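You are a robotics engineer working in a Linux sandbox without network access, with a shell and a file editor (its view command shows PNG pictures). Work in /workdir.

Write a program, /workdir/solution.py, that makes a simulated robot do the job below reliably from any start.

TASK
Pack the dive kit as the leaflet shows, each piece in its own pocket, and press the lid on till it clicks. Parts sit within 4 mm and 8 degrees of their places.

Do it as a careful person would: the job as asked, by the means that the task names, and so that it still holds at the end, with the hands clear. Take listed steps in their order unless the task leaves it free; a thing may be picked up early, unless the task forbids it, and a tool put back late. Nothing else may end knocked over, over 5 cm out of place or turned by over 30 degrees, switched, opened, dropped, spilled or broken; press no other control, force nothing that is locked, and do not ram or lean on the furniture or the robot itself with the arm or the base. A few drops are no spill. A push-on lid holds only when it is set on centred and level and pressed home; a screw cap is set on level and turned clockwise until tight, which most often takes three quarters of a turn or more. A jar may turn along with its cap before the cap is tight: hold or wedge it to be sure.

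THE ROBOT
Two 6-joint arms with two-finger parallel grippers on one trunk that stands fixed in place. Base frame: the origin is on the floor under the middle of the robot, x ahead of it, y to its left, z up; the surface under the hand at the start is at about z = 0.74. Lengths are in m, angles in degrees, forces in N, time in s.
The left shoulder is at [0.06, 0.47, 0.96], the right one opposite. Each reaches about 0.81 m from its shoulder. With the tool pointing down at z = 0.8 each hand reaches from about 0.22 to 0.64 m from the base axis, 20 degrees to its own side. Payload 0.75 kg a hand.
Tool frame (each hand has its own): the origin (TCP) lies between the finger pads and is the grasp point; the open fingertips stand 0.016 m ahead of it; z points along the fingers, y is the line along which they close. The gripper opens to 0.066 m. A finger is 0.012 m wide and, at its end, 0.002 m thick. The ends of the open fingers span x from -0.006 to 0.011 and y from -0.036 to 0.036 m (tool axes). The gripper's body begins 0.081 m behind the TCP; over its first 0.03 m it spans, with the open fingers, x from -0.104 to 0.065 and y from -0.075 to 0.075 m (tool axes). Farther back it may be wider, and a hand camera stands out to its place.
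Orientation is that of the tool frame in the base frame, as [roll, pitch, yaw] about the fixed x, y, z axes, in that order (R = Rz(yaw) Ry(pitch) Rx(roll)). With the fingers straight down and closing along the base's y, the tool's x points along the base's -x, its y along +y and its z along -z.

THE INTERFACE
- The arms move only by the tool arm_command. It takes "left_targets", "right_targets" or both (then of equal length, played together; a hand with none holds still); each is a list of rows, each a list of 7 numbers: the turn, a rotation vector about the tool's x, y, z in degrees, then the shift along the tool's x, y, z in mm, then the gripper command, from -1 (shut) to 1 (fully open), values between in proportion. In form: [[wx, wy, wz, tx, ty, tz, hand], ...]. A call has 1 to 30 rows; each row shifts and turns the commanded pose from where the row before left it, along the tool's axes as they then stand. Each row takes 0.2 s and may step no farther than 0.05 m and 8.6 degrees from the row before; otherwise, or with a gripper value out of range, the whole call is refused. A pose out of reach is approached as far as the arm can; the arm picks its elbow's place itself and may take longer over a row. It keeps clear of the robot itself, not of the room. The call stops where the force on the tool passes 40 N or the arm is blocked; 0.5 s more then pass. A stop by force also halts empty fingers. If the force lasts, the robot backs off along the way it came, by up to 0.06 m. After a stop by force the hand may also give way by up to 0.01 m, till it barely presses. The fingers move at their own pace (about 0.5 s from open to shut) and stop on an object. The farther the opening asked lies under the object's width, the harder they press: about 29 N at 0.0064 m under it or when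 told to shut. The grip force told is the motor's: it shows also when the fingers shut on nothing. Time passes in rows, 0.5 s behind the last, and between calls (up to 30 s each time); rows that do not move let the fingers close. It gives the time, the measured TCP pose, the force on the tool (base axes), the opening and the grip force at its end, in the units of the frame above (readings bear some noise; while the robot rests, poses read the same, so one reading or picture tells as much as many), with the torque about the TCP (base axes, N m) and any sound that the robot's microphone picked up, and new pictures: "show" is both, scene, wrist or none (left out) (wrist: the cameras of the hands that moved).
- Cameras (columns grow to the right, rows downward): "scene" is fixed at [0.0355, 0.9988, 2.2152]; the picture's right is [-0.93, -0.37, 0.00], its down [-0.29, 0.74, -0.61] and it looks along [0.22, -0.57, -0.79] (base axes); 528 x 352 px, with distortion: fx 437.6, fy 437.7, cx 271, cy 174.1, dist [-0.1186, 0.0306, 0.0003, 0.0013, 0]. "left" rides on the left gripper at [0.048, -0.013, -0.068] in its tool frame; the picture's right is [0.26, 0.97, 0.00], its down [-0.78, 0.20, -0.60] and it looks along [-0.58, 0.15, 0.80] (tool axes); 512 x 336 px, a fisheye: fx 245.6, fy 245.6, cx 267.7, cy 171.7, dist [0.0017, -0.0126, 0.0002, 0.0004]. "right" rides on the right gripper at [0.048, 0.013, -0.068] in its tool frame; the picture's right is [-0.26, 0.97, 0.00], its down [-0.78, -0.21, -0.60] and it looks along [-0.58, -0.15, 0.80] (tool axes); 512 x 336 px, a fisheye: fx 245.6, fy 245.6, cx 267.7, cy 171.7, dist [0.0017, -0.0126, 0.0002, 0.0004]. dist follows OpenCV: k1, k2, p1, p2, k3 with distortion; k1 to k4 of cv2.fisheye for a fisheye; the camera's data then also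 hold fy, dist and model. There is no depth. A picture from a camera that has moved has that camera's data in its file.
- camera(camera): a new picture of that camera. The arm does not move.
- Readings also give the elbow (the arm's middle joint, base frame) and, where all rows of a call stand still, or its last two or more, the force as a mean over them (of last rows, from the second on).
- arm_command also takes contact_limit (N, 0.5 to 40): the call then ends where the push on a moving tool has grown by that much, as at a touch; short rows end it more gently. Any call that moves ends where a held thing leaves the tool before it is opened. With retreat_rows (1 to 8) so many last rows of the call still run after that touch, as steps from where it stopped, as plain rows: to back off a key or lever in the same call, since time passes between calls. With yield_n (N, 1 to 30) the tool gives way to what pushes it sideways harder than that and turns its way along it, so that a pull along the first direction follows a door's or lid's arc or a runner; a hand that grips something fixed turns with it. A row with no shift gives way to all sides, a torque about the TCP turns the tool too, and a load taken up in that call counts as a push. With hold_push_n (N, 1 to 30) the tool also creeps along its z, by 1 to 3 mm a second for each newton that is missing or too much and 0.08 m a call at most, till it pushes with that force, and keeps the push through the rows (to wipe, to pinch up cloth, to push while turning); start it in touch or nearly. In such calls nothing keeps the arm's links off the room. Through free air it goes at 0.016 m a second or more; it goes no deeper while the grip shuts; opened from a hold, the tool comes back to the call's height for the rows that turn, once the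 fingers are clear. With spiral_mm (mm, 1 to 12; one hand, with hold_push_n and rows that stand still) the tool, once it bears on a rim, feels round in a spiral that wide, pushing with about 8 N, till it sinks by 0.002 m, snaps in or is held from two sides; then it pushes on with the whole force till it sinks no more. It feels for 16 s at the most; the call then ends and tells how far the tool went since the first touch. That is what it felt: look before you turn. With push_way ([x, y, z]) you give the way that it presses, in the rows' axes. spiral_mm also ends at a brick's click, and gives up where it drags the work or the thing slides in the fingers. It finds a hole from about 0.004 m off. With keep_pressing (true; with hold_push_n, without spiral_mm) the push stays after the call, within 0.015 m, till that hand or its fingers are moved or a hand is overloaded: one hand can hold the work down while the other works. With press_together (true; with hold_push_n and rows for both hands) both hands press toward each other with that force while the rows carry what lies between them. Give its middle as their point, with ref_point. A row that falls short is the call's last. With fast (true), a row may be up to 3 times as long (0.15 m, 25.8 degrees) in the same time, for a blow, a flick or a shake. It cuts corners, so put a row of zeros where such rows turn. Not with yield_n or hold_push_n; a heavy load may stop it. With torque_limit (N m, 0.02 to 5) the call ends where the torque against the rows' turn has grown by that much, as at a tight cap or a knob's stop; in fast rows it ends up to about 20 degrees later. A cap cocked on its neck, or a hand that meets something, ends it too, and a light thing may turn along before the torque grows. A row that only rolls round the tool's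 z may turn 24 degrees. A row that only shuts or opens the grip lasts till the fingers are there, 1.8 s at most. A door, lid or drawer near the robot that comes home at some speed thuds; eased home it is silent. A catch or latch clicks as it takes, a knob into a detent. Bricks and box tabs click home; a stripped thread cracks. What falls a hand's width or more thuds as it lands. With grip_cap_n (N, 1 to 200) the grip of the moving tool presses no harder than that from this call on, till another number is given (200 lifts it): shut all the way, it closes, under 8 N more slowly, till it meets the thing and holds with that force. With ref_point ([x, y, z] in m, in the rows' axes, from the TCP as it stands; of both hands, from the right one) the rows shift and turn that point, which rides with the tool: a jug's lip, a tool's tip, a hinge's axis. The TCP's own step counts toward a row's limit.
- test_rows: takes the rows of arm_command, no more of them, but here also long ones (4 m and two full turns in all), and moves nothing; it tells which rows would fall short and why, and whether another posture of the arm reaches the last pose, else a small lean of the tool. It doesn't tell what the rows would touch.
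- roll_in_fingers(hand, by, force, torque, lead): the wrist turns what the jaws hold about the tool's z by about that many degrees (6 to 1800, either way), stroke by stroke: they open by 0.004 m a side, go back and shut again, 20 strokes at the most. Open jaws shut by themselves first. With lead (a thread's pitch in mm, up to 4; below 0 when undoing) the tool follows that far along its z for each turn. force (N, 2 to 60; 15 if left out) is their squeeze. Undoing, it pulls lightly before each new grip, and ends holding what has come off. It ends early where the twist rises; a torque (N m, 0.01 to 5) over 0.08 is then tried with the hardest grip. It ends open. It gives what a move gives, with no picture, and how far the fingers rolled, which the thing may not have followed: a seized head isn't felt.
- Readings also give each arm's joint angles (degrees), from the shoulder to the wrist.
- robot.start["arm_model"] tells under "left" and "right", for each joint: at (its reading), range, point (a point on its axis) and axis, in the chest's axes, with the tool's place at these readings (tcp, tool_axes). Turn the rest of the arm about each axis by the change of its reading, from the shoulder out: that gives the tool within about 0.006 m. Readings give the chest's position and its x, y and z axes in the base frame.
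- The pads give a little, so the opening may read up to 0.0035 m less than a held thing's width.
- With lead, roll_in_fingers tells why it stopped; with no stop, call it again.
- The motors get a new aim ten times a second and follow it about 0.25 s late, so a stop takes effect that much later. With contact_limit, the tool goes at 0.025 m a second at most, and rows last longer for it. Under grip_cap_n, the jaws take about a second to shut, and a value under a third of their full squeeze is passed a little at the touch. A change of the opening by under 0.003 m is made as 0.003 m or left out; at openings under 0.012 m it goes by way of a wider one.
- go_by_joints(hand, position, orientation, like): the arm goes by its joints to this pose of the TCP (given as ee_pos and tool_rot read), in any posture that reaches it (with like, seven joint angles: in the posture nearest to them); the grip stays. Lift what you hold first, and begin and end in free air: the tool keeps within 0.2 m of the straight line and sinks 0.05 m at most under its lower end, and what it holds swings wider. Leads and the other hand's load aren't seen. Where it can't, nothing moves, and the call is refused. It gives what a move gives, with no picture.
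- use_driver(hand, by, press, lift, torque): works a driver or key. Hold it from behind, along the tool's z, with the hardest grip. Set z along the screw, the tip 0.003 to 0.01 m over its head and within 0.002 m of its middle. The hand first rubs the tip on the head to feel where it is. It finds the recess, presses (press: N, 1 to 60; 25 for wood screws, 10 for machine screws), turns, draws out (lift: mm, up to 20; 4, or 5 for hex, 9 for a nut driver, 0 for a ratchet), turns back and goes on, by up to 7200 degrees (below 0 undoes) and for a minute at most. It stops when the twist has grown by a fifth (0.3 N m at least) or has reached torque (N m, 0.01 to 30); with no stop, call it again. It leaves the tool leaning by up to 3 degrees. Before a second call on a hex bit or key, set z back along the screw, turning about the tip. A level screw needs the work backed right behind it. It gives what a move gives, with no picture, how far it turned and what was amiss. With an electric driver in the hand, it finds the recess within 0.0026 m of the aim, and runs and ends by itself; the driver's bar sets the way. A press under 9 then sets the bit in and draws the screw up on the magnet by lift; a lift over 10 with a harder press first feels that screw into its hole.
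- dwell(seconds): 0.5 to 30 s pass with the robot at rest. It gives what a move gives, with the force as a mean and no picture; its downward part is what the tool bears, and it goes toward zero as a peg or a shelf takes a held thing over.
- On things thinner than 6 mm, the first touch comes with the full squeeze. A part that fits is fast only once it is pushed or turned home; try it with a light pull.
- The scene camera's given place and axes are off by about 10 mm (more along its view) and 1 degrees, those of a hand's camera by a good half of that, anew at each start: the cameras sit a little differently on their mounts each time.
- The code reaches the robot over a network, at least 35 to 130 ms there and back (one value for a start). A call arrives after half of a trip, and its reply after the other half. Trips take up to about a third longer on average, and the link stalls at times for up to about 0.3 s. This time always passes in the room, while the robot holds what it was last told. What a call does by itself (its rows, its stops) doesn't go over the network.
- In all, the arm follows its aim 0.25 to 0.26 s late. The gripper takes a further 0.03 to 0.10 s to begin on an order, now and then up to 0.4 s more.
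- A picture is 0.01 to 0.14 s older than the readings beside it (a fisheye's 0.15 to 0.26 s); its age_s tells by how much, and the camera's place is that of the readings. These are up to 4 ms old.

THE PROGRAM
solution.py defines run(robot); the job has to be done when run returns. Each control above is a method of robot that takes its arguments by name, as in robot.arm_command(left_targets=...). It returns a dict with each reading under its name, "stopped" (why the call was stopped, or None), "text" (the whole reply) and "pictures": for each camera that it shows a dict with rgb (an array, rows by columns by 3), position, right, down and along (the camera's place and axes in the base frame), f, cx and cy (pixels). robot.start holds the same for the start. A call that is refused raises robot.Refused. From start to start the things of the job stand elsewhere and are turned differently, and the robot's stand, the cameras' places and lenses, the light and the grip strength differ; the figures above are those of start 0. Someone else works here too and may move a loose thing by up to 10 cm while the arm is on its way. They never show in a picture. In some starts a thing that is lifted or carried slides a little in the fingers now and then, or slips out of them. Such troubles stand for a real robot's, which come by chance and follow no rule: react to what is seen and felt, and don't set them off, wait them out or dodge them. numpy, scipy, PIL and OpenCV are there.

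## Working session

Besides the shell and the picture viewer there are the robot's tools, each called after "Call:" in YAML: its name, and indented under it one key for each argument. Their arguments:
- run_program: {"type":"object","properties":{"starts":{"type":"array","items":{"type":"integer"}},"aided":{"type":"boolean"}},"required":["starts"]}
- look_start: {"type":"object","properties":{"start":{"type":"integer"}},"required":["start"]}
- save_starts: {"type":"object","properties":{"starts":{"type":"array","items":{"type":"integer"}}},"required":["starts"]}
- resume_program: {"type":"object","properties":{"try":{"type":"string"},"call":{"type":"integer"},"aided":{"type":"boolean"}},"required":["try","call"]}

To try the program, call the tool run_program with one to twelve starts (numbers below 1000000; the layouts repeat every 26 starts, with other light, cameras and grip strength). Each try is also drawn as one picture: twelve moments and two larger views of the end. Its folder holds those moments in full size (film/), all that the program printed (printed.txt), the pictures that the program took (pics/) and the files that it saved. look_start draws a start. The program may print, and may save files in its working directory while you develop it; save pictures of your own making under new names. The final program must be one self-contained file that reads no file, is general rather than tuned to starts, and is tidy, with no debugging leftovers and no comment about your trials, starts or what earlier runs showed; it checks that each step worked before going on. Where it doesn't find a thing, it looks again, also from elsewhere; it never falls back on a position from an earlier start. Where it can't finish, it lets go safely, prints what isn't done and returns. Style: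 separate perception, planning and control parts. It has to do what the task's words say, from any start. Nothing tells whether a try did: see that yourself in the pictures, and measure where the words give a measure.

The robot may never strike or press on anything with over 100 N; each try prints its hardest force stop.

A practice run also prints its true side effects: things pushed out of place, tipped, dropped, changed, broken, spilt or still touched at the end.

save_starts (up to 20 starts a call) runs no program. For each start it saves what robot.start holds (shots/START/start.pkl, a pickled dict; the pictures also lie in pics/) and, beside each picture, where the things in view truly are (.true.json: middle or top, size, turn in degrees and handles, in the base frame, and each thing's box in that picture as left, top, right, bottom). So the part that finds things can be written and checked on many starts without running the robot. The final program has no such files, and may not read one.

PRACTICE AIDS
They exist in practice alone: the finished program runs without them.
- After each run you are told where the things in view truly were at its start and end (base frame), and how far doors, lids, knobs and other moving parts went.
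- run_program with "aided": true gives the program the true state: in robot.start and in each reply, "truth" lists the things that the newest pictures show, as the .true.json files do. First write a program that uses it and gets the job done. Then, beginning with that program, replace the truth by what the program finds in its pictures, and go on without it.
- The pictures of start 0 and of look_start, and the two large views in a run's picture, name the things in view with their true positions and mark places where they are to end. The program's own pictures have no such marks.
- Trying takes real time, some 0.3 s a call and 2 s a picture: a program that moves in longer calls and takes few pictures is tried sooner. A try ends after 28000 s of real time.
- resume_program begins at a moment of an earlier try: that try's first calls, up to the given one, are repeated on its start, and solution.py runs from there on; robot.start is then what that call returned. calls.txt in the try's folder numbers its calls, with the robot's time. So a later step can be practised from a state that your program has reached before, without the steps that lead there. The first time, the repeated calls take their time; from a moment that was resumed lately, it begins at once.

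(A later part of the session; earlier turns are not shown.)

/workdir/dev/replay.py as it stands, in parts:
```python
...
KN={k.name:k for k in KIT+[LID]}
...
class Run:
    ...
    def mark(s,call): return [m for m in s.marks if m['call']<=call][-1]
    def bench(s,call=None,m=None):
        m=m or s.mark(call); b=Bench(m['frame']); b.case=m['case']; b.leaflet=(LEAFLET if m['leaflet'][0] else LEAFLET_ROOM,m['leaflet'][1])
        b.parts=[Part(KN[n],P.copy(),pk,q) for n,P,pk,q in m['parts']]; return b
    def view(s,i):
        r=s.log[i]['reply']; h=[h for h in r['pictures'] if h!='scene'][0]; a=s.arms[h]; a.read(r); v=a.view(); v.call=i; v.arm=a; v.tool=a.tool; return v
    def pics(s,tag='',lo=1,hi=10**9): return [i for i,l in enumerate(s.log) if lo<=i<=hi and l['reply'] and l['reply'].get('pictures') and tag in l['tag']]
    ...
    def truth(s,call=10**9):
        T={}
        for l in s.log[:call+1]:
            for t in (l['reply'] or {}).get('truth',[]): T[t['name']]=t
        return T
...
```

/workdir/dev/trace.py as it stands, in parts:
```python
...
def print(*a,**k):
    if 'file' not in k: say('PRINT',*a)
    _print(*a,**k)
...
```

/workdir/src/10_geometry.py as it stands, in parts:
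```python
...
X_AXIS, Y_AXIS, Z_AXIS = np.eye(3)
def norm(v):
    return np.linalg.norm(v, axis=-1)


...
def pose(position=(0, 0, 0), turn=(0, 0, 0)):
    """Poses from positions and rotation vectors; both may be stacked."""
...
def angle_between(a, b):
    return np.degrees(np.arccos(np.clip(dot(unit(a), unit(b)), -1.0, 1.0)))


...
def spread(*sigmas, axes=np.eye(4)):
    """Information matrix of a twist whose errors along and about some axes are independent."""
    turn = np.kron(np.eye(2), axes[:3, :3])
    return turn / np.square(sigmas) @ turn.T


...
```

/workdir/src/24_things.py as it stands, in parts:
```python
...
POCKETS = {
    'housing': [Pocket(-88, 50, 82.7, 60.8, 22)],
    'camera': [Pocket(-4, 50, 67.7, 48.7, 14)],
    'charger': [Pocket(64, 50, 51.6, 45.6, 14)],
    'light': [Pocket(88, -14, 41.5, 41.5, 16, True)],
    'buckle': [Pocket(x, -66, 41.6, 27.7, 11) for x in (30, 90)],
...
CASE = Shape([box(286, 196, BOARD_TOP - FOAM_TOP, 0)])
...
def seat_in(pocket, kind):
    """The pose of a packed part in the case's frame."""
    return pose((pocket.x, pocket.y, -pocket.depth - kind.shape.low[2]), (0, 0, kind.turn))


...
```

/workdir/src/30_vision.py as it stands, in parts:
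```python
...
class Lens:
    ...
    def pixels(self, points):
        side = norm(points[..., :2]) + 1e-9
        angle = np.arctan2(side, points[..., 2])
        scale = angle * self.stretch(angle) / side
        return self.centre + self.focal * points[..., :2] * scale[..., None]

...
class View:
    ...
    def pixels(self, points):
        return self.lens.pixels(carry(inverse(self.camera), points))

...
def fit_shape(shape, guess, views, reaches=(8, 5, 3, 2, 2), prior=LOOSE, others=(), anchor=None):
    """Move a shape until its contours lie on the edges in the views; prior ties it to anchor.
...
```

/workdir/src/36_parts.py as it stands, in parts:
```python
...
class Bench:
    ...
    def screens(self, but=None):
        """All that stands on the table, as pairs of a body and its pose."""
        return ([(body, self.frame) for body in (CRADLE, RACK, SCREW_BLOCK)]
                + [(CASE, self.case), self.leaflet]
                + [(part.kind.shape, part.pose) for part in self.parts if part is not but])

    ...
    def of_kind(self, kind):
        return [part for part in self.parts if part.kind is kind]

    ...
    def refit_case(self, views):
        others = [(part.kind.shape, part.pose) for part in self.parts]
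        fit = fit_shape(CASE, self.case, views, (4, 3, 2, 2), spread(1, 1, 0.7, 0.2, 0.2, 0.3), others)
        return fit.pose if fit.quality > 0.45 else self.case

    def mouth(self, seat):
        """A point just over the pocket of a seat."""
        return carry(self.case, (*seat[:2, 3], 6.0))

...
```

```bash
cd /workdir; grep -n -B12 -A22 "STOPPED" runs/023_start4/trace.txt | cut -c1-170
```

```text
34-  83   to [-88  50   4] tilt0/20
35-  85     hand q0.91 shown0.90  w-0.5 [-0.5  0.7 -0.1 -0.9  0.3 -0.2] err[ 0.  -0.2  0.4] yaw-0.9 tilt2/3
36-  97     lower left 0.8 [-0.2 -0.1 -0.8 -0.1 -0.1 -0.1]
37-  97     insert True (0, 0, 0)
38- 100   seat housing 1 q0.93 shown1.00 off [0.6 0.8 0.9] err[-0.4 -0.2  0.9] yaw0.6 tilt0/0
39- 100   done cpu 8s clock 300 real 344
40- 100 == camera
41- 103   seen True 0.96 0s [ 323 -175  -24] err[-0.1 -0.4  0.7] yaw-0.2 tilt0/0
42- 103   pick right w46 tilt45 margin9 tip [10. -0.  1.] 
43- 105   confirm True err[-0.2 -0.2  0.5] yaw-0.2 tilt0/0
44- 112     hand q0.68 shown0.80  w-0.6 [ 0.  -0.  -0.1 -0.3  0.3 -0.2] err[0.3 0.1 0.7] yaw-0.1 tilt0/0
45- 112   to [-4 48 10] tilt7/45
46: 113 STOPPED stopped in row 17 (right hand): the held thing left the tool; the commanded pose is now the measured one
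47- 113 PRINT Setback: stopped in row 17 (right hand): the held thing left the tool; the commanded pose is now the measured one
48- 115 FORGET camera [ 225 -117  -30] err[ 58.8  98.3 -40. ] yaw85.3 tilt54/0 <<<
49- 115 recovered; holding False
50- 118 search 8s 3 views {} missing ['camera']
51- 118    found screw 0.84 [ 499 -168  -20] err[-0.6  8.   2.9] yaw0.0 tilt161/160 <<<
52- 118 search 5s 3 views {'thorough': True} missing []
53- 118    found camera 0.82 [225 -80 -22] err[-0.2 -0.6  0. ] yaw0.0 tilt168/167
54- 120   seen True 0.86 0s [224 -80 -22] err[-0.1 -0.5  0.2] yaw0.0 tilt167/167
55- 120 FORGET float [ 123 -152  -26] err[-6.4 28.5  0.1] yaw-0.5 tilt0/0 <<<
56- 120 search 1s 2 views {} missing []
57- 120    found float 0.83 [ 151 -146  -26] err[-0.1 -0.3  0.1] yaw-0.2 tilt0/0
58- 120   pick right w46 tilt21 margin21 tip [-0. -0. -3.] 
59- 122   confirm True err[-0.1 -0.6  0.1] yaw0.0 tilt167/167
60- 130     hand q0.95 shown0.76  w-0.6 [ 0.  -0.1  0.2 -0.1 -0.1  0. ] err[ 0.6 -0.5  0.7] yaw0.0 tilt167/167
61- 130   to [ 250 -146   -7] tilt90/60
62- 132     hand q0.94 shown0.76  w-0.6 [ 0.  -0.2  0.3 -0.2 -0.1 -0.1] err[ 0.4  0.1 -0.2] yaw0.0 tilt90/90
63- 135     lower left 0.8 [ 0.2 -0.6 -0.8 -0.  -0.4  0. ]
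64- 140   seen True 0.87 0s [ 249 -146   -7] err[-0.7  0.3  0.1] yaw0.0 tilt90/90
65- 140   pick right w46 tilt45 margin33 tip [17.  0.  1.] 
66- 143   confirm True err[-0.7  0.1  0.4] yaw0.0 tilt90/90
67- 153     hand q0.88 shown0.92  w-0.6 [ 0.3 -0.1 -0.2  0.1 -0.1 -0.4] err[ 0.1 -0.   1.1] yaw0.0 tilt90/90
68- 153 PUT BACK
--
85- 209   to [64 50  6] tilt0/30
86- 212     hand q0.97 shown0.89  w-1.0 [ 0.9  0.  -0.3  0.2  0.1  0.3] err[0.7 0.  1.2] yaw0.1 tilt0/0
87- 225     lower left -1.8 [-0.5 -0.2  1.8 -0.2  0.3 -0.1]
88- 225     insert True (0, 0, 0)
89- 228   seat charger 1 q0.98 shown1.00 off [0.3 0.5 0.4] err[ 0.3 -0.5  0.4] yaw0.2 tilt0/0
90- 228   done cpu 11s clock 581 real 596
91- 228 == light
92- 230   seen True 0.86 0s [464 -10 -24] err[ 0.1 -0.7  0.7] yaw0.0 tilt0/0
93- 230   pick right w40 tilt10 margin33 tip [-0.  -0.   6.5] 
94- 232   confirm True err[ 0.3 -0.3  0.7] yaw0.0 tilt1/0
95- 242     hand q0.75 shown0.83  w-1.2 [ 0.2 -0.2  0.1 -0.1  0.1 -0. ] err[-0.1 -0.4  0.3] yaw0.0 tilt0/1
96- 242   to [ 88 -14  -1] tilt0/10
97: 243 STOPPED stopped in row 6 (right hand): the held thing left the tool; the commanded pose is now the measured one
98- 243 PRINT Setback: stopped in row 6 (right hand): the held thing left the tool; the commanded pose is now the measured one
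99- 245 FORGET light [434  30 -30] err[ 38.3  30.1 -40. ] yaw0.0 tilt8/1 <<<
100- 246 recovered; holding False
101- 249 search 0s 3 views {} missing []
102- 249    found light 0.82 [445  12 -24] err[-0.2 -0.8  0.5] yaw0.0 tilt0/0
103- 251   seen True 0.95 0s [445  12 -24] err[-0.1 -0.6  0.7] yaw0.0 tilt0/0
104- 251   pick right w40 tilt10 margin28 tip [-0.  -0.   6.5] 
105- 253   confirm True err[ 0.2 -0.7  1. ] yaw0.0 tilt0/0
106- 261     hand q0.75 shown0.81  w-1.5 [-0.2 -0.2 -0.  -0.1  0.4  0. ] err[ 0.5 -0.7  1.3] yaw0.0 tilt0/0
107- 261   to [ 88 -14  -1] tilt0/10
108- 264     hand q0.70 shown0.82  w-1.5 [ 0.1 -0.8 -1.2 -0.1 -0.7  0. ] err[-0.7 -0.5 -1. ] yaw0.0 tilt1/0
109- 274     lower left 1.7 [-1.1 -1.1 -1.7 -0.3  0.2 -0. ]
110- 274     insert True (0, 0, 0)
111- 277   seat light 1 q0.93 shown0.82 off [0.7 0.2 0.2] err[-0.3 -0.8  0.2] yaw0.0 tilt0/0
112- 277   done cpu 8s clock 675 real 667
113- 277 == buckle
114- 279   seen True 0.61 1s [ 237 -202  -31] err[-0.6  0.1 -0.5] yaw0.2 tilt24/24
115- 279   pick right w15 tilt11 margin39 tip [-0.  -0.   5.8] 
116- 281   confirm True err[-0.4 -0.  -0.2] yaw0.3 tilt24/24
117- 289     hand q0.90 shown0.61  w0.0 [-0.   0.  -0.2  0.1 -0.1  0.1] err[-0.4  0.1  1. ] yaw-0.0 tilt24/24
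118- 289   to [ 30 -66   2] tilt0/35
119- 292     hand q0.84 shown0.61  w0.0 [ 0.1 -0.1 -0.1  0.  -0.1 -0. ] err[ 0.3 -0.4  0.2] yaw-0.2 tilt1/1
```

View /workdir/runs/023_start4/film.png

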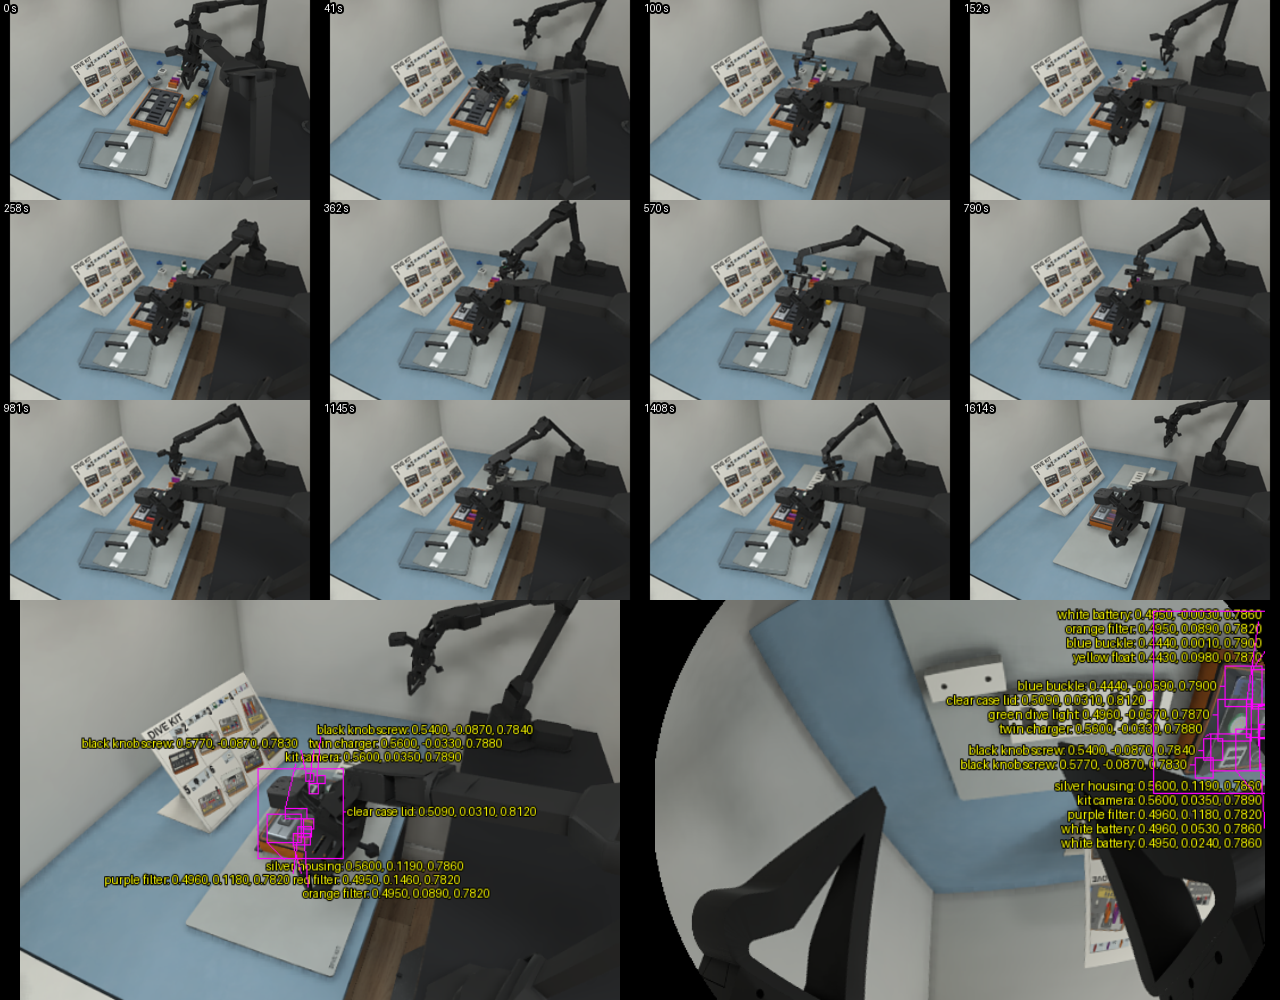

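```bash
cd /workdir; sed -n 64,86p runs/023_start4/trace.txt | cut -c1-170; for r in runs/023_*; do echo $r; grep -n -E "PUT BACK|SLID|insert False|spiral|doubt|FORGET|<<<|SKEW|FAILED|REFUSED|HEARD" $r/trace.txt | cut -c1-150; done
```

```text
 140   seen True 0.87 0s [ 249 -146   -7] err[-0.7  0.3  0.1] yaw0.0 tilt90/90
 140   pick right w46 tilt45 margin33 tip [17.  0.  1.] 
 143   confirm True err[-0.7  0.1  0.4] yaw0.0 tilt90/90
 153     hand q0.88 shown0.92  w-0.6 [ 0.3 -0.1 -0.2  0.1 -0.1 -0.4] err[ 0.1 -0.   1.1] yaw0.0 tilt90/90
 153 PUT BACK
 161     lower left 0.1 [-0.1  0.9 -0.1  0.4  0.3  0.1]
 166   seen True 0.86 0s [ 249 -144   -7] err[ 0.8  0.3 -0.3] yaw0.0 tilt90/90
 166   pick right w46 tilt45 margin33 tip [17. -0.  1.] 
 168   confirm True err[ 0.2 -0.6  0.3] yaw0.0 tilt90/90
 176     hand q0.88 shown0.92  w-0.6 [ 0.1 -0.1 -0.5 -0.1 -0.3 -0.4] err[-0.3 -0.3  0.4] yaw0.0 tilt90/90
 176   to [-4 49  9] tilt4/45
 179     hand q0.82 shown0.92  w-0.6 [ 0.  -0.1 -0.6 -0.2  0.2 -0.1] err[ 0.2 -0.1  0.6] yaw0.2 tilt4/4
 194     lower left -1.9 [-1.4 -1.3  1.9 -0.4  0.3  0.3]
 194     insert True (0, 0, 0)
 197   seat camera 1 q0.79 shown0.87 off [-0.2  0.4 -0.5] err[-0.2 -0.6  0. ] yaw0.6 tilt4/0
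 197   done cpu 53s clock 516 real 543
 197 == charger
 199   seen True 0.97 0s [358 110 -25] err[ 0.3 -0.6  0.9] yaw0.3 tilt0/0
 199   pick right w44 tilt30 margin16 tip [-9. -0.  2.] 
 202   confirm True err[-0.  -0.6  0.6] yaw0.3 tilt0/0
 209     hand q0.93 shown0.89  w-1.0 [ 0.7 -0.  -0.1  0.1 -0.3  0.2] err[-0.6 -0.5  1.5] yaw-0.4 tilt0/1
 209   to [64 50  6] tilt0/30
 212     hand q0.97 shown0.89  w-1.0 [ 0.9  0.  -0.3  0.2  0.1  0.3] err[0.7 0.  1.2] yaw0.1 tilt0/0
runs/023_start0
81: 225   seen True 0.67 1s [ 390 -173  -28] err[ 0.1 -0.9 -0.9] yaw-2.2 tilt9/0 <<<
83: 227   confirm True err[ 0.3 -0.9 -0.6] yaw-1.0 tilt9/0 <<<
86: 236     hand q0.82 shown0.60 SLID w-0.4 [-0.4 -0.4 -1.9  2.   7.4  0.1] err[ 0.3 -0.7  1.6] yaw0.4 tilt8/4
104: 283   doubt -> True 1s err[-0.3 -0.8  0.1] yaw0.0 tilt0/0
221: 633   doubt -> True 0s err[ 1.   0.9 -1.3] yaw0.0 tilt0/3
242: 705   doubt -> True 0s err[ 0.4  0.1 -0.4] yaw0.0 tilt0/0
250: 713   doubt -> True 0s err[-0.3 -1.5  0.1] yaw0.0 tilt0/0
262: 716   doubt -> True 0s err[ 2.   0.9 -1.3] yaw0.0 tilt0/3
265: 720   doubt -> True 0s err[ 0.4  0.1 -0.4] yaw0.0 tilt0/0
276: 759 HEARD heard: snap
runs/023_start2
46: 124     hand q0.64 shown0.89 SLID w-0.8 [ 7.2 -0.6  2.3 -1.4 33.2 -1. ] err[ -1.3  -4.3 -13.2] yaw-2.3 tilt34/7 <<<
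48: 127     hand q0.71 shown0.87 SLID w-0.8 [ -6.3   0.8  -5.    1.6 -33.5   1. ] err[-0.5 -0.6 -0.1] yaw0.0 tilt57/57
55: 144   doubt -> True 2s err[-1.8  0.6  8.8] yaw0.1 tilt7/0 <<<
70: 179 FORGET buckle [419  75 -26] err[-31.5 -47.1   0.6] yaw1.3 tilt0/0 <<<
93: 243   doubt -> True 1s err[-1.  -1.6 -0.4] yaw0.1 tilt0/0
200: 553     hand q0.49 shown0.53  w-1.3 [ 1.5 -0.8 -0.  -0.4 -0.4 -0.6] err[ 0.9 -0.1 -4.6] yaw-0.0 tilt2/1 <<<
211: 585     hand q0.30 shown0.75  w-1.2 [-0.4  0.1 -0.   0.4 -0.2  0.3] err[-3.2  0.1 -2.2] yaw0.0 tilt90/91 <<<
223: 628   doubt -> True 0s err[-0.8 -0.9 -0.3] yaw0.0 tilt0/0
243: 683   doubt -> True 0s err[-1.3  0.1 -1.3] yaw0.0 tilt0/1
249: 691   doubt -> True 2s err[-2.8  0.6  8.8] yaw0.1 tilt7/0 <<<
253: 694   doubt -> True 0s err[-1.9 -1.2 -0.2] yaw0.0 tilt0/0
266: 697   doubt -> True 0s err[-1.3  0.1 -1.3] yaw0.0 tilt0/1
277: 737 HEARD heard: snap
runs/023_start4
48: 115 FORGET camera [ 225 -117  -30] err[ 58.8  98.3 -40. ] yaw85.3 tilt54/0 <<<
51: 118    found screw 0.84 [ 499 -168  -20] err[-0.6  8.   2.9] yaw0.0 tilt161/160 <<<
55: 120 FORGET float [ 123 -152  -26] err[-6.4 28.5  0.1] yaw-0.5 tilt0/0 <<<
68: 153 PUT BACK
99: 245 FORGET light [434  30 -30] err[ 38.3  30.1 -40. ] yaw0.0 tilt8/1 <<<
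133: 337     insert False (0, 0, 0)
140: 359   doubt -> True 1s err[-0.7 -0.6 -0.2] yaw-0.1 tilt0/0
244: 660   doubt -> True 0s err[-0.7 -0.7  0.5] yaw0.0 tilt0/0
265: 732   doubt -> True 0s err[-0.6 -0.6 -1.5] yaw0.0 tilt0/3
294: 793 HEARD heard: snap
runs/023_start6
106: 287   doubt -> True 0s err[-0.5  0.3  5.9] yaw-1.0 tilt0/0 <<<
157: 439     hand q0.86 shown0.56 SLID w-1.1 [ 2.6 -0.5  2.9  2.3  1.3 -0. ] err[0.1 0.8 1.8] yaw0.7 tilt3/3
175: 496   doubt -> True 0s err[ 1.1 -1.   6.1] yaw-0.2 tilt0/0 <<<
188: 535   doubt -> True 0s err[ 1.  -0.2  6.2] yaw-0.1 tilt0/0 <<<
213: 619   doubt -> True 0s err[1.2 0.4 0.1] yaw0.0 tilt0/1
225: 651     spiral the right tool went since the first touch: [-0.002, 0.0023, -0.0102] | stopped in row 2 (right hand): it sank and bears again, or 
228: 660   seat screw 1 q0.41 shown1.00 off [-0.2  1.6  0.5] err[0.8 0.6 0.5] yaw0.0 tilt2/8 <<<
229: 663   seat screw 3 q0.58 shown0.59 off [-0.3  1.6  0.9] err[0.7 0.6 0.9] yaw0.0 tilt3/8 <<<
230: 663   doubt -> True 0s err[ 1.4 -0.7 -0.1] yaw0.0 tilt0/8 <<<
247: 667   seat screw 3 q0.63 shown0.47 off [-0.3  1.9  0.6] err[0.1 0.7 0.4] yaw0.0 tilt3/8 <<<
248: 671   seat screw 3 q0.59 shown0.62 off [-0.3  1.5  1.2] err[0.  0.2 1.1] yaw0.0 tilt2/8 <<<
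249: 671   doubt -> True 0s err[ 1.4 -0.7 -0.1] yaw0.0 tilt0/8 <<<
260: 712 HEARD heard: snap
runs/023_start8
81: 211     hand q0.91 shown0.66  w-0.7 [ 0.1 -0.1 -0.2 -0.2  0.2 -0.1] err[ 2.4 -2.   0.5] yaw0.5 tilt1/1 <<<
183: 507   doubt -> True 0s err[ 0.6 -0.2 -0.4] yaw0.0 tilt0/0
196: 546   doubt -> True 0s err[-0.2  0.1 -0.7] yaw0.0 tilt0/1
224: 587 HEARD heard: snap
```

```bash
cd /workdir; sed -n 40,56p runs/023_start2/trace.txt | cut -c1-150; echo ...; sed -n 193,246p runs/023_start2/trace.txt | cut -c1-150; echo; sed -n 214,231p runs/023_start6/trace.txt | cut -c1-250; echo; sed -n 125,141p runs/023_start4/trace.txt | cut -c1-150
```

```text
 109 == camera
 112   seen True 0.91 0s [347 161 -26] err[ 0.5 -1.4  0.8] yaw0.1 tilt10/9
 112   pick right w46 tilt41 margin13 tip [10. -0.  1.] 
 115   confirm True err[ 0.1 -0.8  0.4] yaw0.1 tilt10/9
 122     hand q0.75 shown0.87  w-0.8 [-0.3 -0.1 -0.   0.1 -0.2 -0. ] err[-0.5 -0.9  0.8] yaw0.1 tilt11/11
 122   to [-4 48 10] tilt7/46
 124     hand q0.64 shown0.89 SLID w-0.8 [ 7.2 -0.6  2.3 -1.4 33.2 -1. ] err[ -1.3  -4.3 -13.2] yaw-2.3 tilt34/7 <<<
 124   to [  30 -146   -7] tilt90/12
 127     hand q0.71 shown0.87 SLID w-0.8 [ -6.3   0.8  -5.    1.6 -33.5   1. ] err[-0.5 -0.6 -0.1] yaw0.0 tilt57/57
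 127   to [-4 48 10] tilt7/45
 130     hand q0.89 shown0.86  w-0.8 [-1.6 -0.3  1.2 -0.1  0.4 -0.1] err[-0.2 -0.1  0.6] yaw0.3 tilt7/7
 137     lower left -1.4 [ 0.   0.4  1.4 -0.1 -0.2 -0.1]
 137     insert True (0, 0, 0)
 140   seat camera 1 q0.64 shown0.68 off [-0.7  0.8  0.8] err[0.3 0.7 1.3] yaw1.0 tilt3/0
 144   seat camera 3 q0.71 shown0.75 off [ 1.2 -0.5  0.8] err[ 2.2 -0.5  1.3] yaw-0.7 tilt5/0
 144   doubt -> True 2s err[-1.8  0.6  8.8] yaw0.1 tilt7/0 <<<
 144   done cpu 5s clock 386 real 353
...
 539   done cpu 12s clock 1131 real 943
 539 == battery
 541   seen True 0.87 0s [376 -10 -19] err[-0.5 -0.9 -0.2] yaw-0.2 tilt0/0
 541   pick right w11 tilt30 margin13 tip [-0.  -0.   6.5] 
 543   confirm True err[-0.3 -0.6 -0.3] yaw-0.8 tilt0/0
 550     hand q0.45 shown0.43  w-1.3 [-0.1  0.2  0.1  0.3 -0.1  0.3] err[-0.4 -0.8 -0.1] yaw-0.5 tilt1/1
 550   to [ 34 -14   1] tilt0/30
 553     hand q0.49 shown0.53  w-1.3 [ 1.5 -0.8 -0.  -0.4 -0.4 -0.6] err[ 0.9 -0.1 -4.6] yaw-0.0 tilt2/1 <<<
 568     lower left -0.3 [-0.1  0.   0.3  0.1  0.  -0. ]
 568     insert True (0, 0, 0)
 571   seat battery 1 q0.91 shown1.00 off [-0.4 -0.1  0.4] err[-0.4 -0.1  0.4] yaw-0.5 tilt1/0
 571   done cpu 12s clock 1190 real 993
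 571 == screw
 573   seen True 0.84 1s [582 135 -26] err[ 2.  -1.3  0.1] yaw0.0 tilt180/180
 573   pick right w25 tilt40 margin13 tip [ 0.  -0.  14.3] 
 575   confirm True err[ 0.4 -1.2  0.1] yaw0.0 tilt180/180
 583     hand q0.59 shown0.71  w-1.1 [0.  0.  0.1 0.5 0.  0.4] err[-0.3 -1.5  0.1] yaw0.0 tilt180/180
 583   to [ 180 -146  -27] tilt90/50
 585     hand q0.30 shown0.75  w-1.2 [-0.4  0.1 -0.   0.4 -0.2  0.3] err[-3.2  0.1 -2.2] yaw0.0 tilt90/91 <<<
 589     lower left 0.5 [-0.6  0.3 -0.5 -0.2  0.2  0.1]
 594   seen True 0.90 0s [ 179 -142  -27] err[-0.5 -0.4  0.1] yaw0.0 tilt90/90
 594   pick right w25 tilt60 margin16 tip [-0.   0.  14.3] 
 597   confirm True err[-0.8 -0.1  0.2] yaw0.0 tilt90/90
 604     hand q0.46 shown0.68  w-1.2 [ 0.   0.  -0.1 -0.  -0.   0. ] err[-1.5  0.6 -0.1] yaw0.0 tilt90/90
 604   to [118  68  -5] tilt0/31
 606     hand q0.41 shown0.68  w-1.2 [-0.   0.  -0.1  0.1  0.1  0. ] err[-0.5 -0.6  0.8] yaw0.0 tilt0/0
 620     lower left 1.4 [-1.6 -0.7 -1.4 -0.4  0.3  0.2]
 622     insert True (0, 0, 0)
 625   seat screw 1 q0.54 shown1.00 off [ 0.   0.5 -0.6] err[-1.  -0.5 -0.6] yaw0.0 tilt0/0
 628   seat screw 3 q0.70 shown0.59 off [0.4 0.5 0.8] err[-0.7 -0.5  0.8] yaw0.0 tilt0/0
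 628   doubt -> True 0s err[-0.8 -0.9 -0.3] yaw0.0 tilt0/0
 628   done cpu 7s clock 1295 real 1074
 628 == screw
 630   seen True 0.82 1s [ 579 -177  -26] err[ 0.3 -1.5  0.5] yaw0.0 tilt180/180
 630   pick right w25 tilt45 margin28 tip [-0.  -0.  14.3] 
 632   confirm True err[ 0.4 -1.2  0.5] yaw0.0 tilt179/180
 639     hand q0.62 shown0.74  w-1.2 [ 0.3 -0.1 -0.1  0.4 -0.1  0.4] err[-0.3 -0.6  1.2] yaw0.0 tilt179/179
 639   to [ 180 -146  -27] tilt90/45
 641     hand q0.55 shown0.78  w-1.3 [ 0.8  0.4  0.   0.  -0.8  0. ] err[-1.5  1.   0.5] yaw0.0 tilt89/89
 646     lower left 0.3 [-0.7  0.2 -0.3  0.3  0.3  0.1]
 651   seen True 0.91 1s [ 177 -143  -27] err[-0.7 -0.1  0.9] yaw0.0 tilt90/90
 651   pick right w25 tilt60 margin15 tip [-0.  -0.  14.3] 
 654   confirm True err[-0.9  0.3  0.7] yaw0.0 tilt90/90
 661     hand q0.39 shown0.64  w-1.2 [ 0.  -0.2 -0.1 -0.2  0.  -0.1] err[-1.3  0.5  0.5] yaw0.0 tilt90/90
 661   to [118  30  -5] tilt0/30
 664     hand q0.52 shown0.68  w-1.2 [ 0.7 -0.4  0.2 -0.3 -0.5 -0.2] err[-0.8 -0.7 -0.6] yaw0.0 tilt1/1
 673     lower left 1.8 [-1.6 -1.  -1.8  0.   0.5 -0. ]
 677     insert True (0, 0, 0)
 680   seat screw 1 q0.63 shown1.00 off [ 0.5  0.  -0.4] err[-1.5  0.1 -1.4] yaw0.0 tilt1/1
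 683   seat screw 3 q0.68 shown0.70 off [0.9 0.2 0.7] err[-1.1  0.2 -0.3] yaw0.0 tilt1/1
 683   doubt -> True 0s err[-1.3  0.1 -1.3] yaw0.0 tilt0/1
 683   done cpu 9s clock 1403 real 1162
 683 == check
 688   seat housing 3 q0.88 shown0.61 off [ 1.2 -0.8  0.4] err[-0.   1.1  0.3] yaw-0.1 tilt0/0

 619   done cpu 4s clock 1240 real 1049
 619 == screw
 621   seen True 0.90 0s [ 221 -102  -27] err[-0.2 -0.  -0. ] yaw0.0 tilt90/90
 621   pick right w25 tilt60 margin25 tip [ 0.  -0.  14.3] 
 623   confirm True err[-0.4  0.1  0.2] yaw0.0 tilt90/90
 630     hand q0.60 shown0.71  w-1.2 [ 0.1 -0.1 -0.  -0.1 -0.1 -0.1] err[-1.2  0.5  0.2] yaw0.0 tilt90/90
 630   to [118  30  -5] tilt0/30
 632     hand q0.68 shown0.67  w-1.2 [ 0.5  0.1  0.2  0.1 -0.5  0.1] err[-0.2 -0.4  0.4] yaw0.0 tilt1/1
 642     lower left 12.4 [ -2.1  -1.  -12.4  -0.5   0.6  -0.1]
 649     lower left 12.2 [ -3.7  -1.1 -12.2  -0.5   0.5   0.4]
 650 STOPPED stopped in row 2 (right hand): it sank and bears again, or is held from two sides; the commanded pose is now the measured one
 651     spiral the right tool went since the first touch: [-0.002, 0.0023, -0.0102] | stopped in row 2 (right hand): it sank and bears again, or is held from two sides; the commanded pose is now the measured one
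 653     lower left 2.2 [-1.9 -1.8 -2.2 -0.4  0.5  0.1]
 657     insert True (0, 0, 0)
 660   seat screw 1 q0.41 shown1.00 off [-0.2  1.6  0.5] err[0.8 0.6 0.5] yaw0.0 tilt2/8 <<<
 663   seat screw 3 q0.58 shown0.59 off [-0.3  1.6  0.9] err[0.7 0.6 0.9] yaw0.0 tilt3/8 <<<
 663   doubt -> True 0s err[ 1.4 -0.7 -0.1] yaw0.0 tilt0/8 <<<
 663   done cpu 4s clock 1318 real 1125

 307   seen True 0.97 0s [494 184 -34] err[ 0.1 -0.7  0.8] yaw-0.5 tilt0/0
 307   pick right w16 tilt20 margin12 tip [0.  0.  5.8] 
 310   confirm True err[-0.1 -0.7  1. ] yaw-0.3 tilt0/0
 318     hand q0.90 shown0.60  w-0.6 [ 0.  -0.2 -0.3 -0.2 -0.  -0.2] err[ 0.5 -0.7  1.5] yaw-0.2 tilt1/1
 318   to [ 90 -66   2] tilt0/20
 320     hand q0.90 shown0.60  w-0.6 [-0.5 -0.6 -0.8 -0.2 -0.6 -0.4] err[ 0.4 -0.3  0.5] yaw0.4 tilt1/2
 329     lower left 13.9 [ -1.7  -1.3 -13.9  -0.4   0.4  -0.2]
 337     lower left 3.4 [-0.7 -0.8 -3.4 -0.2  0.1  0. ]
 337     insert False (0, 0, 0)
 337   to [ 90 -66   2] tilt0/20
 339     hand q0.78 shown0.62  w-0.6 [ 0.1  0.4  0.3 -0.1  0.1  0.2] err[-0.1  0.1  0.8] yaw-0.2 tilt0/1
 353     lower left 2.7 [-1.5 -1.  -2.7 -0.2  0.2  0.4]
 353     insert True (0, 0, 0)
 356   seat buckle 1 q0.69 shown0.68 off [-1.   0.3  0.9] err[-1.  -0.7  0.9] yaw0.0 tilt1/0
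 359   seat buckle 3 q0.92 shown0.67 off [0.4 0.6 0.4] err[ 0.4 -0.4  0.4] yaw0.0 tilt0/0
 359   doubt -> True 1s err[-0.7 -0.6 -0.2] yaw-0.1 tilt0/0
 359   done cpu 7s clock 816 real 775
```

```bash
cd /workdir/dev; cat > w1.py <<'EOF'
from replay import *
import re
np.set_printoptions(suppress=True,precision=1,linewidth=200)
k=KN['screw']
for d in sorted(glob.glob('/workdir/runs/02[013]_*')):
    run=d.split('/')[-1]
    try: R=Run(run+'/../'+run) if False else Run(run)
    except Exception as e: print(run,e); continue
    for l in open(d+'/trace.txt'):
        m=re.match(r'\s*(\d+)\s+seat screw (\d) q(\S+) shown\S+ off \[(.*?)\].*tilt(\d+)/(\d+)',l)
        if not m: continue
        call,n=int(m[1]),int(m[2]); b=R.bench(call); pics=R.pics(hi=call)
        mk=R.mark(call)
        if mk['label']=='check' and pics[-1]-mk['call']<8 and len([p for p in pics if p>mk['call']])<=4: continue
        views=[R.view(i) for i in pics[-n:]]
        T=[t for t in R.truth(call).values()]
        # seat nearest to the camera's aim
        seats=[seat_in(p,k) for p in POCKETS['screw']]
        px=lambda s:np.mean([norm(v.pixels(b.mouth(s))-(256,100)) for v in views])
        parts=b.of_kind(k)
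        if mk['hold']: part=b.parts[mk['hold'][0]]
        else: part=min(parts,key=lambda p:np.mean([norm(v.pixels(p.pose[:3,3])-(256,100)) for v in views]))
        seat=min(seats,key=lambda s:norm((b.case@s-part.pose)[:2,3]))
        case=b.refit_case(views); others=[(body,case if body is CASE else P) for body,P in b.screens(part)]
        out=''
        for pr in (spread(1,1,1.5,2,2,2),spread(.15,.15,.5,5,5,2),spread(.05,.05,.5,8,8,2)):
            f=fit_shape(k.shape,case@seat,views,(6,4,3,2,2),pr,others)
            out+=' | q%.2f t%4.1f off%s'%(f.quality,angle_between(f.pose[:3,2],Z_AXIS),(f.pose-case@seat)[:3,3])
        print(run,call,n,'true',m[6],out)
EOF
python w1.py
```

```text
021_start1 677 1 true 0  | q0.00 t 0.0 off[0. 0. 0.] | q0.00 t 0.0 off[0. 0. 0.] | q0.00 t 0.0 off[0. 0. 0.]
021_start1 680 3 true 0  | q0.58 t 1.0 off[-0.  -0.5  0.9] | q0.56 t 2.6 off[ 0.  -0.   0.4] | q0.56 t 2.7 off[0.  0.  0.4]
021_start1 706 1 true 0  | q0.62 t 0.8 off[-0.1 -0.4  0.6] | q0.56 t 1.9 off[ 0.  -0.   0.4] | q0.55 t 2.1 off[ 0.  -0.   0.4]
021_start1 724 2 true 0  | q0.83 t 0.8 off[-0.4 -0.5  0.7] | q0.81 t 2.7 off[-0.  -0.   0.3] | q0.81 t 2.9 off[ 0.  -0.   0.3]
021_start1 729 3 true 0  | q0.62 t 0.6 off[ 0.  -0.5  0.8] | q0.63 t 2.1 off[ 0.  -0.   0.4] | q0.62 t 2.3 off[ 0.  -0.   0.4]
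021_start1 729 3 true 0  | q0.62 t 0.6 off[ 0.  -0.5  0.8] | q0.63 t 2.1 off[ 0.  -0.   0.4] | q0.62 t 2.3 off[ 0.  -0.   0.4]
021_start1 733 3 true 0  | q0.61 t 0.6 off[-0.4 -0.3  0.8] | q0.60 t 2.5 off[-0.   0.   0.3] | q0.61 t 2.7 off[-0.   0.   0.3]
021_start3 584 1 true 1  | q0.73 t 0.7 off[-0.  -0.2  0.7] | q0.74 t 1.4 off[0.  0.  0.6] | q0.74 t 1.6 off[0.  0.  0.6]
021_start3 657 1 true 0  | q0.41 t 0.4 off[0.1 0.3 0.9] | q0.39 t 3.7 off[0.  0.  0.3] | q0.41 t 4.7 off[0.  0.  0.2]
021_start3 675 3 true 0  | q0.88 t 0.2 off[-0.1 -0.1  0.6] | q0.87 t 0.7 off[ 0.  -0.   0.3] | q0.86 t 0.8 off[ 0.  -0.   0.3]
021_start3 679 3 true 0  | q0.60 t 0.1 off[ 0.1 -0.2  0.9] | q0.60 t 0.9 off[0.  0.  0.4] | q0.59 t 0.9 off[0.  0.  0.4]
021_start3 679 2 true 0  | q0.54 t 0.2 off[-0.1  0.   1.2] | q0.51 t 0.9 off[-0.   0.   0.3] | q0.52 t 1.1 off[-0.   0.   0.3]
021_start3 682 3 true 0  | q0.46 t 0.3 off[-0.2 -0.3  1.5] | q0.41 t 1.5 off[-0.  -0.   0.5] | q0.39 t 1.9 off[-0.   0.   0.5]
021_start3 707 3 true 0  | q0.82 t 0.3 off[-0.  -0.1  0.3] | q0.82 t 1.2 off[ 0.  -0.   0.1] | q0.82 t 5.7 off[ 0. -0.  0.]
021_start3 707 3 true 0  | q0.82 t 0.3 off[-0.  -0.1  0.3] | q0.82 t 1.2 off[ 0.  -0.   0.1] | q0.82 t 5.7 off[ 0. -0.  0.]
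021_start3 712 3 true 0  | q0.48 t 0.8 off[-0.4 -0.2  1.4] | q0.46 t 1.9 off[0.  0.  0.6] | q0.46 t 2.0 off[0.  0.  0.6]
021_start3 736 3 true 0  | q0.20 t 0.3 off[-0.1  0.  -0.1] | q0.20 t 0.9 off[-0.  0. -0.] | q0.20 t 1.7 off[-0.  0. -0.]
021_start3 740 3 true 0  | q0.59 t 0.5 off[ 0.2 -0.1  0.8] | q0.59 t 1.6 off[0.  0.  0.3] | q0.58 t 1.9 off[0.  0.  0.3]
021_start3 740 2 true 0  | q0.54 t 0.2 off[-0.3 -0.1  1.2] | q0.48 t 2.0 off[-0.   0.   0.3] | q0.48 t 2.2 off[-0.   0.   0.3]
021_start3 743 3 true 0  | q0.48 t 0.4 off[-0.2 -0.1  1.4] | q0.46 t 1.0 off[-0.   0.   0.4] | q0.47 t 1.0 off[ 0.  -0.   0.4]
021_start3 765 3 true 0  | q0.86 t 0.3 off[-0.1 -0.1  0.2] | q0.83 t 1.0 off[-0.  -0.   0.1] | q0.83 t 1.8 off[-0. -0.  0.]
021_start3 765 3 true 0  | q0.86 t 0.3 off[-0.1 -0.1  0.2] | q0.83 t 1.0 off[-0.  -0.   0.1] | q0.83 t 1.8 off[-0. -0.  0.]
021_start3 770 3 true 0  | q0.52 t 0.8 off[-0.3 -0.2  1.3] | q0.49 t 1.4 off[0.  0.  0.6] | q0.49 t 1.5 off[0.  0.  0.6]
021_start5 687 1 true 4  | q0.00 t 0.0 off[0. 0. 0.] | q0.00 t 0.0 off[0. 0. 0.] | q0.00 t 0.0 off[0. 0. 0.]
021_start5 690 3 true 4  | q0.71 t 1.9 off[1.1 0.7 0.8] | q0.71 t 6.4 off[0.  0.  0.7] | q0.72 t 6.8 off[0.  0.  0.7]
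021_start5 726 1 true 3  | q0.64 t 2.2 off[0.4 0.6 1. ] | q0.59 t 3.8 off[0. 0. 1.] | q0.60 t 4.1 off[0. 0. 1.]
021_start5 737 2 true 4  | q0.75 t 1.7 off[0.7 1.2 0.6] | q0.71 t 6.6 off[0.  0.  0.2] | q0.76 t 7.9 off[0.  0.  0.2]
021_start5 741 3 true 4  | q0.68 t 1.8 off[1.2 0.4 1. ] | q0.68 t 6.8 off[0.  0.  0.7] | q0.67 t 7.3 off[0.  0.  0.7]
021_start5 741 2 true 3  | q0.60 t 1.7 off[1.2 0.3 1. ] | q0.59 t 6.8 off[0.  0.  0.4] | q0.59 t 7.6 off[0.  0.  0.3]
021_start5 744 3 true 3  | q0.52 t 1.5 off[0.6 1.2 0.9] | q0.54 t 7.4 off[0.  0.  0.3] | q0.54 t 8.1 off[0.  0.  0.2]
021_start5 759 3 true 4  | q0.85 t 2.2 off[1.3 1.2 0.4] | q0.83 t 8.6 off[0.  0.  0.2] | q0.83 t 9.9 off[0.  0.  0.2]
021_start5 759 3 true 3  | q0.85 t 2.2 off[1.3 1.2 0.4] | q0.83 t 8.6 off[0.  0.  0.2] | q0.83 t 9.9 off[0.  0.  0.2]
021_start5 775 2 true 4  | q0.76 t 1.8 off[0.7 1.3 0.4] | q0.76 t 7.1 off[0.  0.  0.2] | q0.77 t 8.3 off[0.  0.  0.2]
021_start5 775 3 true 3  | q0.81 t 1.8 off[1.  1.2 0.7] | q0.80 t 7.5 off[0.  0.  0.3] | q0.80 t 8.5 off[0.  0.  0.2]
021_start5 796 3 true 4  | q0.74 t 1.3 off[0.3 1.1 1.1] | q0.71 t 5.4 off[0.  0.  0.7] | q0.71 t 5.8 off[0.  0.  0.7]
021_start5 796 3 true 3  | q0.74 t 1.3 off[0.3 1.1 1.1] | q0.71 t 5.4 off[0.  0.  0.7] | q0.71 t 5.8 off[0.  0.  0.7]
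021_start7 625 1 true 0  | q0.00 t 0.0 off[0. 0. 0.] | q0.00 t 0.0 off[0. 0. 0.] | q0.00 t 0.0 off[0. 0. 0.]
021_start7 628 3 true 0  | q0.58 t 0.5 off[ 0.1 -0.7  1.2] | q0.57 t 2.6 off[ 0.  -0.   0.5] | q0.57 t 2.7 off[ 0.  -0.   0.5]
021_start7 681 1 true 1  | q0.45 t 0.2 off[-0.2 -0.1 -0.4] | q0.45 t 1.2 off[-0. -0. -0.] | q0.47 t 1.4 off[-0. -0. -0.]
021_start7 693 2 true 0  | q0.27 t 0.2 off[0.2 0.1 0. ] | q0.27 t 1.0 off[ 0.  0. -0.] | q0.27 t 1.4 off[ 0.  0. -0.]
021_start7 697 3 true 0  | q0.54 t 0.7 off[ 0.  -0.6  1. ] | q0.54 t 2.7 off[ 0.  -0.   0.4] | q0.54 t 2.8 off[ 0.  -0.   0.5]
021_start7 697 3 true 1  | q0.54 t 0.7 off[ 0.  -0.6  1. ] | q0.54 t 2.7 off[ 0.  -0.   0.4] | q0.54 t 2.8 off[ 0.  -0.   0.5]
021_start7 700 3 true 1  | q0.64 t 0.5 off[ 0.3 -0.5  1.1] | q0.63 t 2.3 off[ 0.  -0.   0.6] | q0.62 t 2.5 off[ 0.  -0.   0.5]
023_start0 630 1 true 3  | q0.00 t 0.0 off[0. 0. 0.] | q0.00 t 0.0 off[0. 0. 0.] | q0.00 t 0.0 off[0. 0. 0.]
023_start0 633 3 true 3  | q0.69 t 1.5 off[-1.1 -0.2  0.7] | q0.70 t 5.0 off[-0.   0.   0.3] | q0.70 t 5.3 off[-0.   0.   0.3]
023_start0 702 1 true 0  | q0.50 t 0.1 off[-0.1  0.1 -0.7] | q0.54 t 1.4 off[-0.  0. -0.] | q0.54 t 1.6 off[-0.  0. -0.]
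023_start0 713 2 true 3  | q0.72 t 0.4 off[-0.2 -0.4  1. ] | q0.71 t 1.9 off[ 0.  -0.   0.3] | q0.72 t 1.9 off[ 0.  -0.   0.3]
023_start0 716 3 true 3  | q0.58 t 1.0 off[-0.8  0.1  0.7] | q0.59 t 3.6 off[-0.   0.   0.2] | q0.59 t 3.8 off[-0.   0.   0.2]
023_start0 716 3 true 0  | q0.58 t 1.0 off[-0.8  0.1  0.7] | q0.59 t 3.6 off[-0.   0.   0.2] | q0.59 t 3.8 off[-0.   0.   0.2]
023_start0 720 3 true 0  | q0.67 t 0.6 off[ 0.1 -0.4  1.1] | q0.70 t 1.9 off[0.  0.  0.6] | q0.70 t 2.0 off[0.  0.  0.6]
023_start2 625 1 true 0  | q0.00 t 0.1 off[ 0.  0. -0.] | q0.00 t 0.4 off[ 0.  0. -0.] | q0.00 t 0.0 off[0. 0. 0.]
023_start2 628 3 true 0  | q0.70 t 0.4 off[0.4 0.5 0.8] | q0.69 t 2.3 off[0.  0.  0.5] | q0.70 t 2.5 off[0.  0.  0.5]
023_start2 680 1 true 1  | q0.64 t 0.7 off[ 0.5  0.  -0.4] | q0.64 t 2.4 off[ 0.   0.  -0.1] | q0.64 t 2.9 off[ 0.  -0.  -0.1]
023_start2 694 1 true 0  | q0.61 t 0.7 off[0.6 0.3 0.6] | q0.60 t 4.5 off[0.  0.  0.1] | q0.58 t 5.1 off[0.  0.  0.1]
023_start2 694 1 true 1  | q0.61 t 0.7 off[0.6 0.3 0.6] | q0.60 t 4.5 off[0.  0.  0.1] | q0.58 t 5.1 off[0.  0.  0.1]
023_start2 697 3 true 1  | q0.73 t 0.4 off[0.3 0.3 1.1] | q0.74 t 2.2 off[0.  0.  0.6] | q0.74 t 2.4 off[0.  0.  0.6]
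023_start4 657 1 true 0  | q0.12 t 0.7 off[0.4 0.3 0.7] | q0.18 t 3.9 off[0.  0.  0.2] | q0.16 t 4.5 off[0.  0.  0.2]
023_start4 660 3 true 0  | q0.68 t 0.2 off[0.  0.1 0.8] | q0.68 t 0.6 off[0.  0.  0.3] | q0.68 t 0.7 off[0.  0.  0.3]
023_start4 728 1 true 3  | q0.60 t 1.7 off[ 1.1  0.6 -1.2] | q0.59 t 3.6 off[ 0.  0. -0.] | q0.53 t 4.5 off[ 0.   0.  -0.1]
023_start4 736 3 true 0  | q0.79 t 1.7 off[ 1.4 -1.2  0.1] | q0.75 t 7.3 off[ 0.  -0.   0.4] | q0.75 t 9.1 off[ 0.  -0.   0.4]
023_start4 736 3 true 3  | q0.79 t 1.7 off[ 1.4 -1.2  0.1] | q0.75 t 7.3 off[ 0.  -0.   0.4] | q0.75 t 9.1 off[ 0.  -0.   0.4]
023_start6 616 1 true 1  | q0.54 t 0.2 off[-0.3  0.  -0.2] | q0.55 t 1.7 off[-0.  0. -0.] | q0.54 t 1.8 off[-0. -0. -0.]
023_start6 619 3 true 1  | q0.65 t 0.5 off[-0.4 -0.3  0.9] | q0.65 t 1.8 off[-0.  -0.   0.4] | q0.65 t 1.9 off[ 0.  -0.   0.4]
023_start6 660 1 true 8  | q0.41 t 2.1 off[-0.2  1.6  0.5] | q0.45 t 8.5 off[-0.  0.  0.] | q0.46 t 9.1 off[-0.  0. -0.]
023_start6 671 3 true 8  | q0.58 t 2.0 off[-0.3  1.5  1.2] | q0.58 t 6.9 off[-0.   0.   0.4] | q0.58 t 7.5 off[-0.   0.   0.4]
023_start8 504 1 true 0  | q0.00 t 0.1 off[0.  0.1 0.1] | q0.00 t 0.5 off[ 0.  0. -0.] | q0.00 t 0.3 off[ 0.  0. -0.]
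023_start8 507 3 true 0  | q0.70 t 0.5 off[-0.  -0.6  0.7] | q0.70 t 2.4 off[ 0.  -0.   0.4] | q0.69 t 2.5 off[ 0.  -0.   0.4]
023_start8 543 1 true 1  | q0.81 t 0.4 off[ 0.4 -0.2  0.7] | q0.73 t 3.0 off[ 0.  -0.   0.4] | q0.72 t 3.8 off[ 0.  -0.   0.4]
023_start8 550 3 true 0  | q0.77 t 0.9 off[ 0.1 -0.8  1.3] | q0.76 t 4.1 off[ 0.  -0.   0.6] | q0.75 t 4.6 off[ 0.  -0.   0.6]
023_start8 550 3 true 1  | q0.77 t 0.9 off[ 0.1 -0.8  1.3] | q0.76 t 4.1 off[ 0.  -0.   0.6] | q0.75 t 4.6 off[ 0.  -0.   0.6]
```

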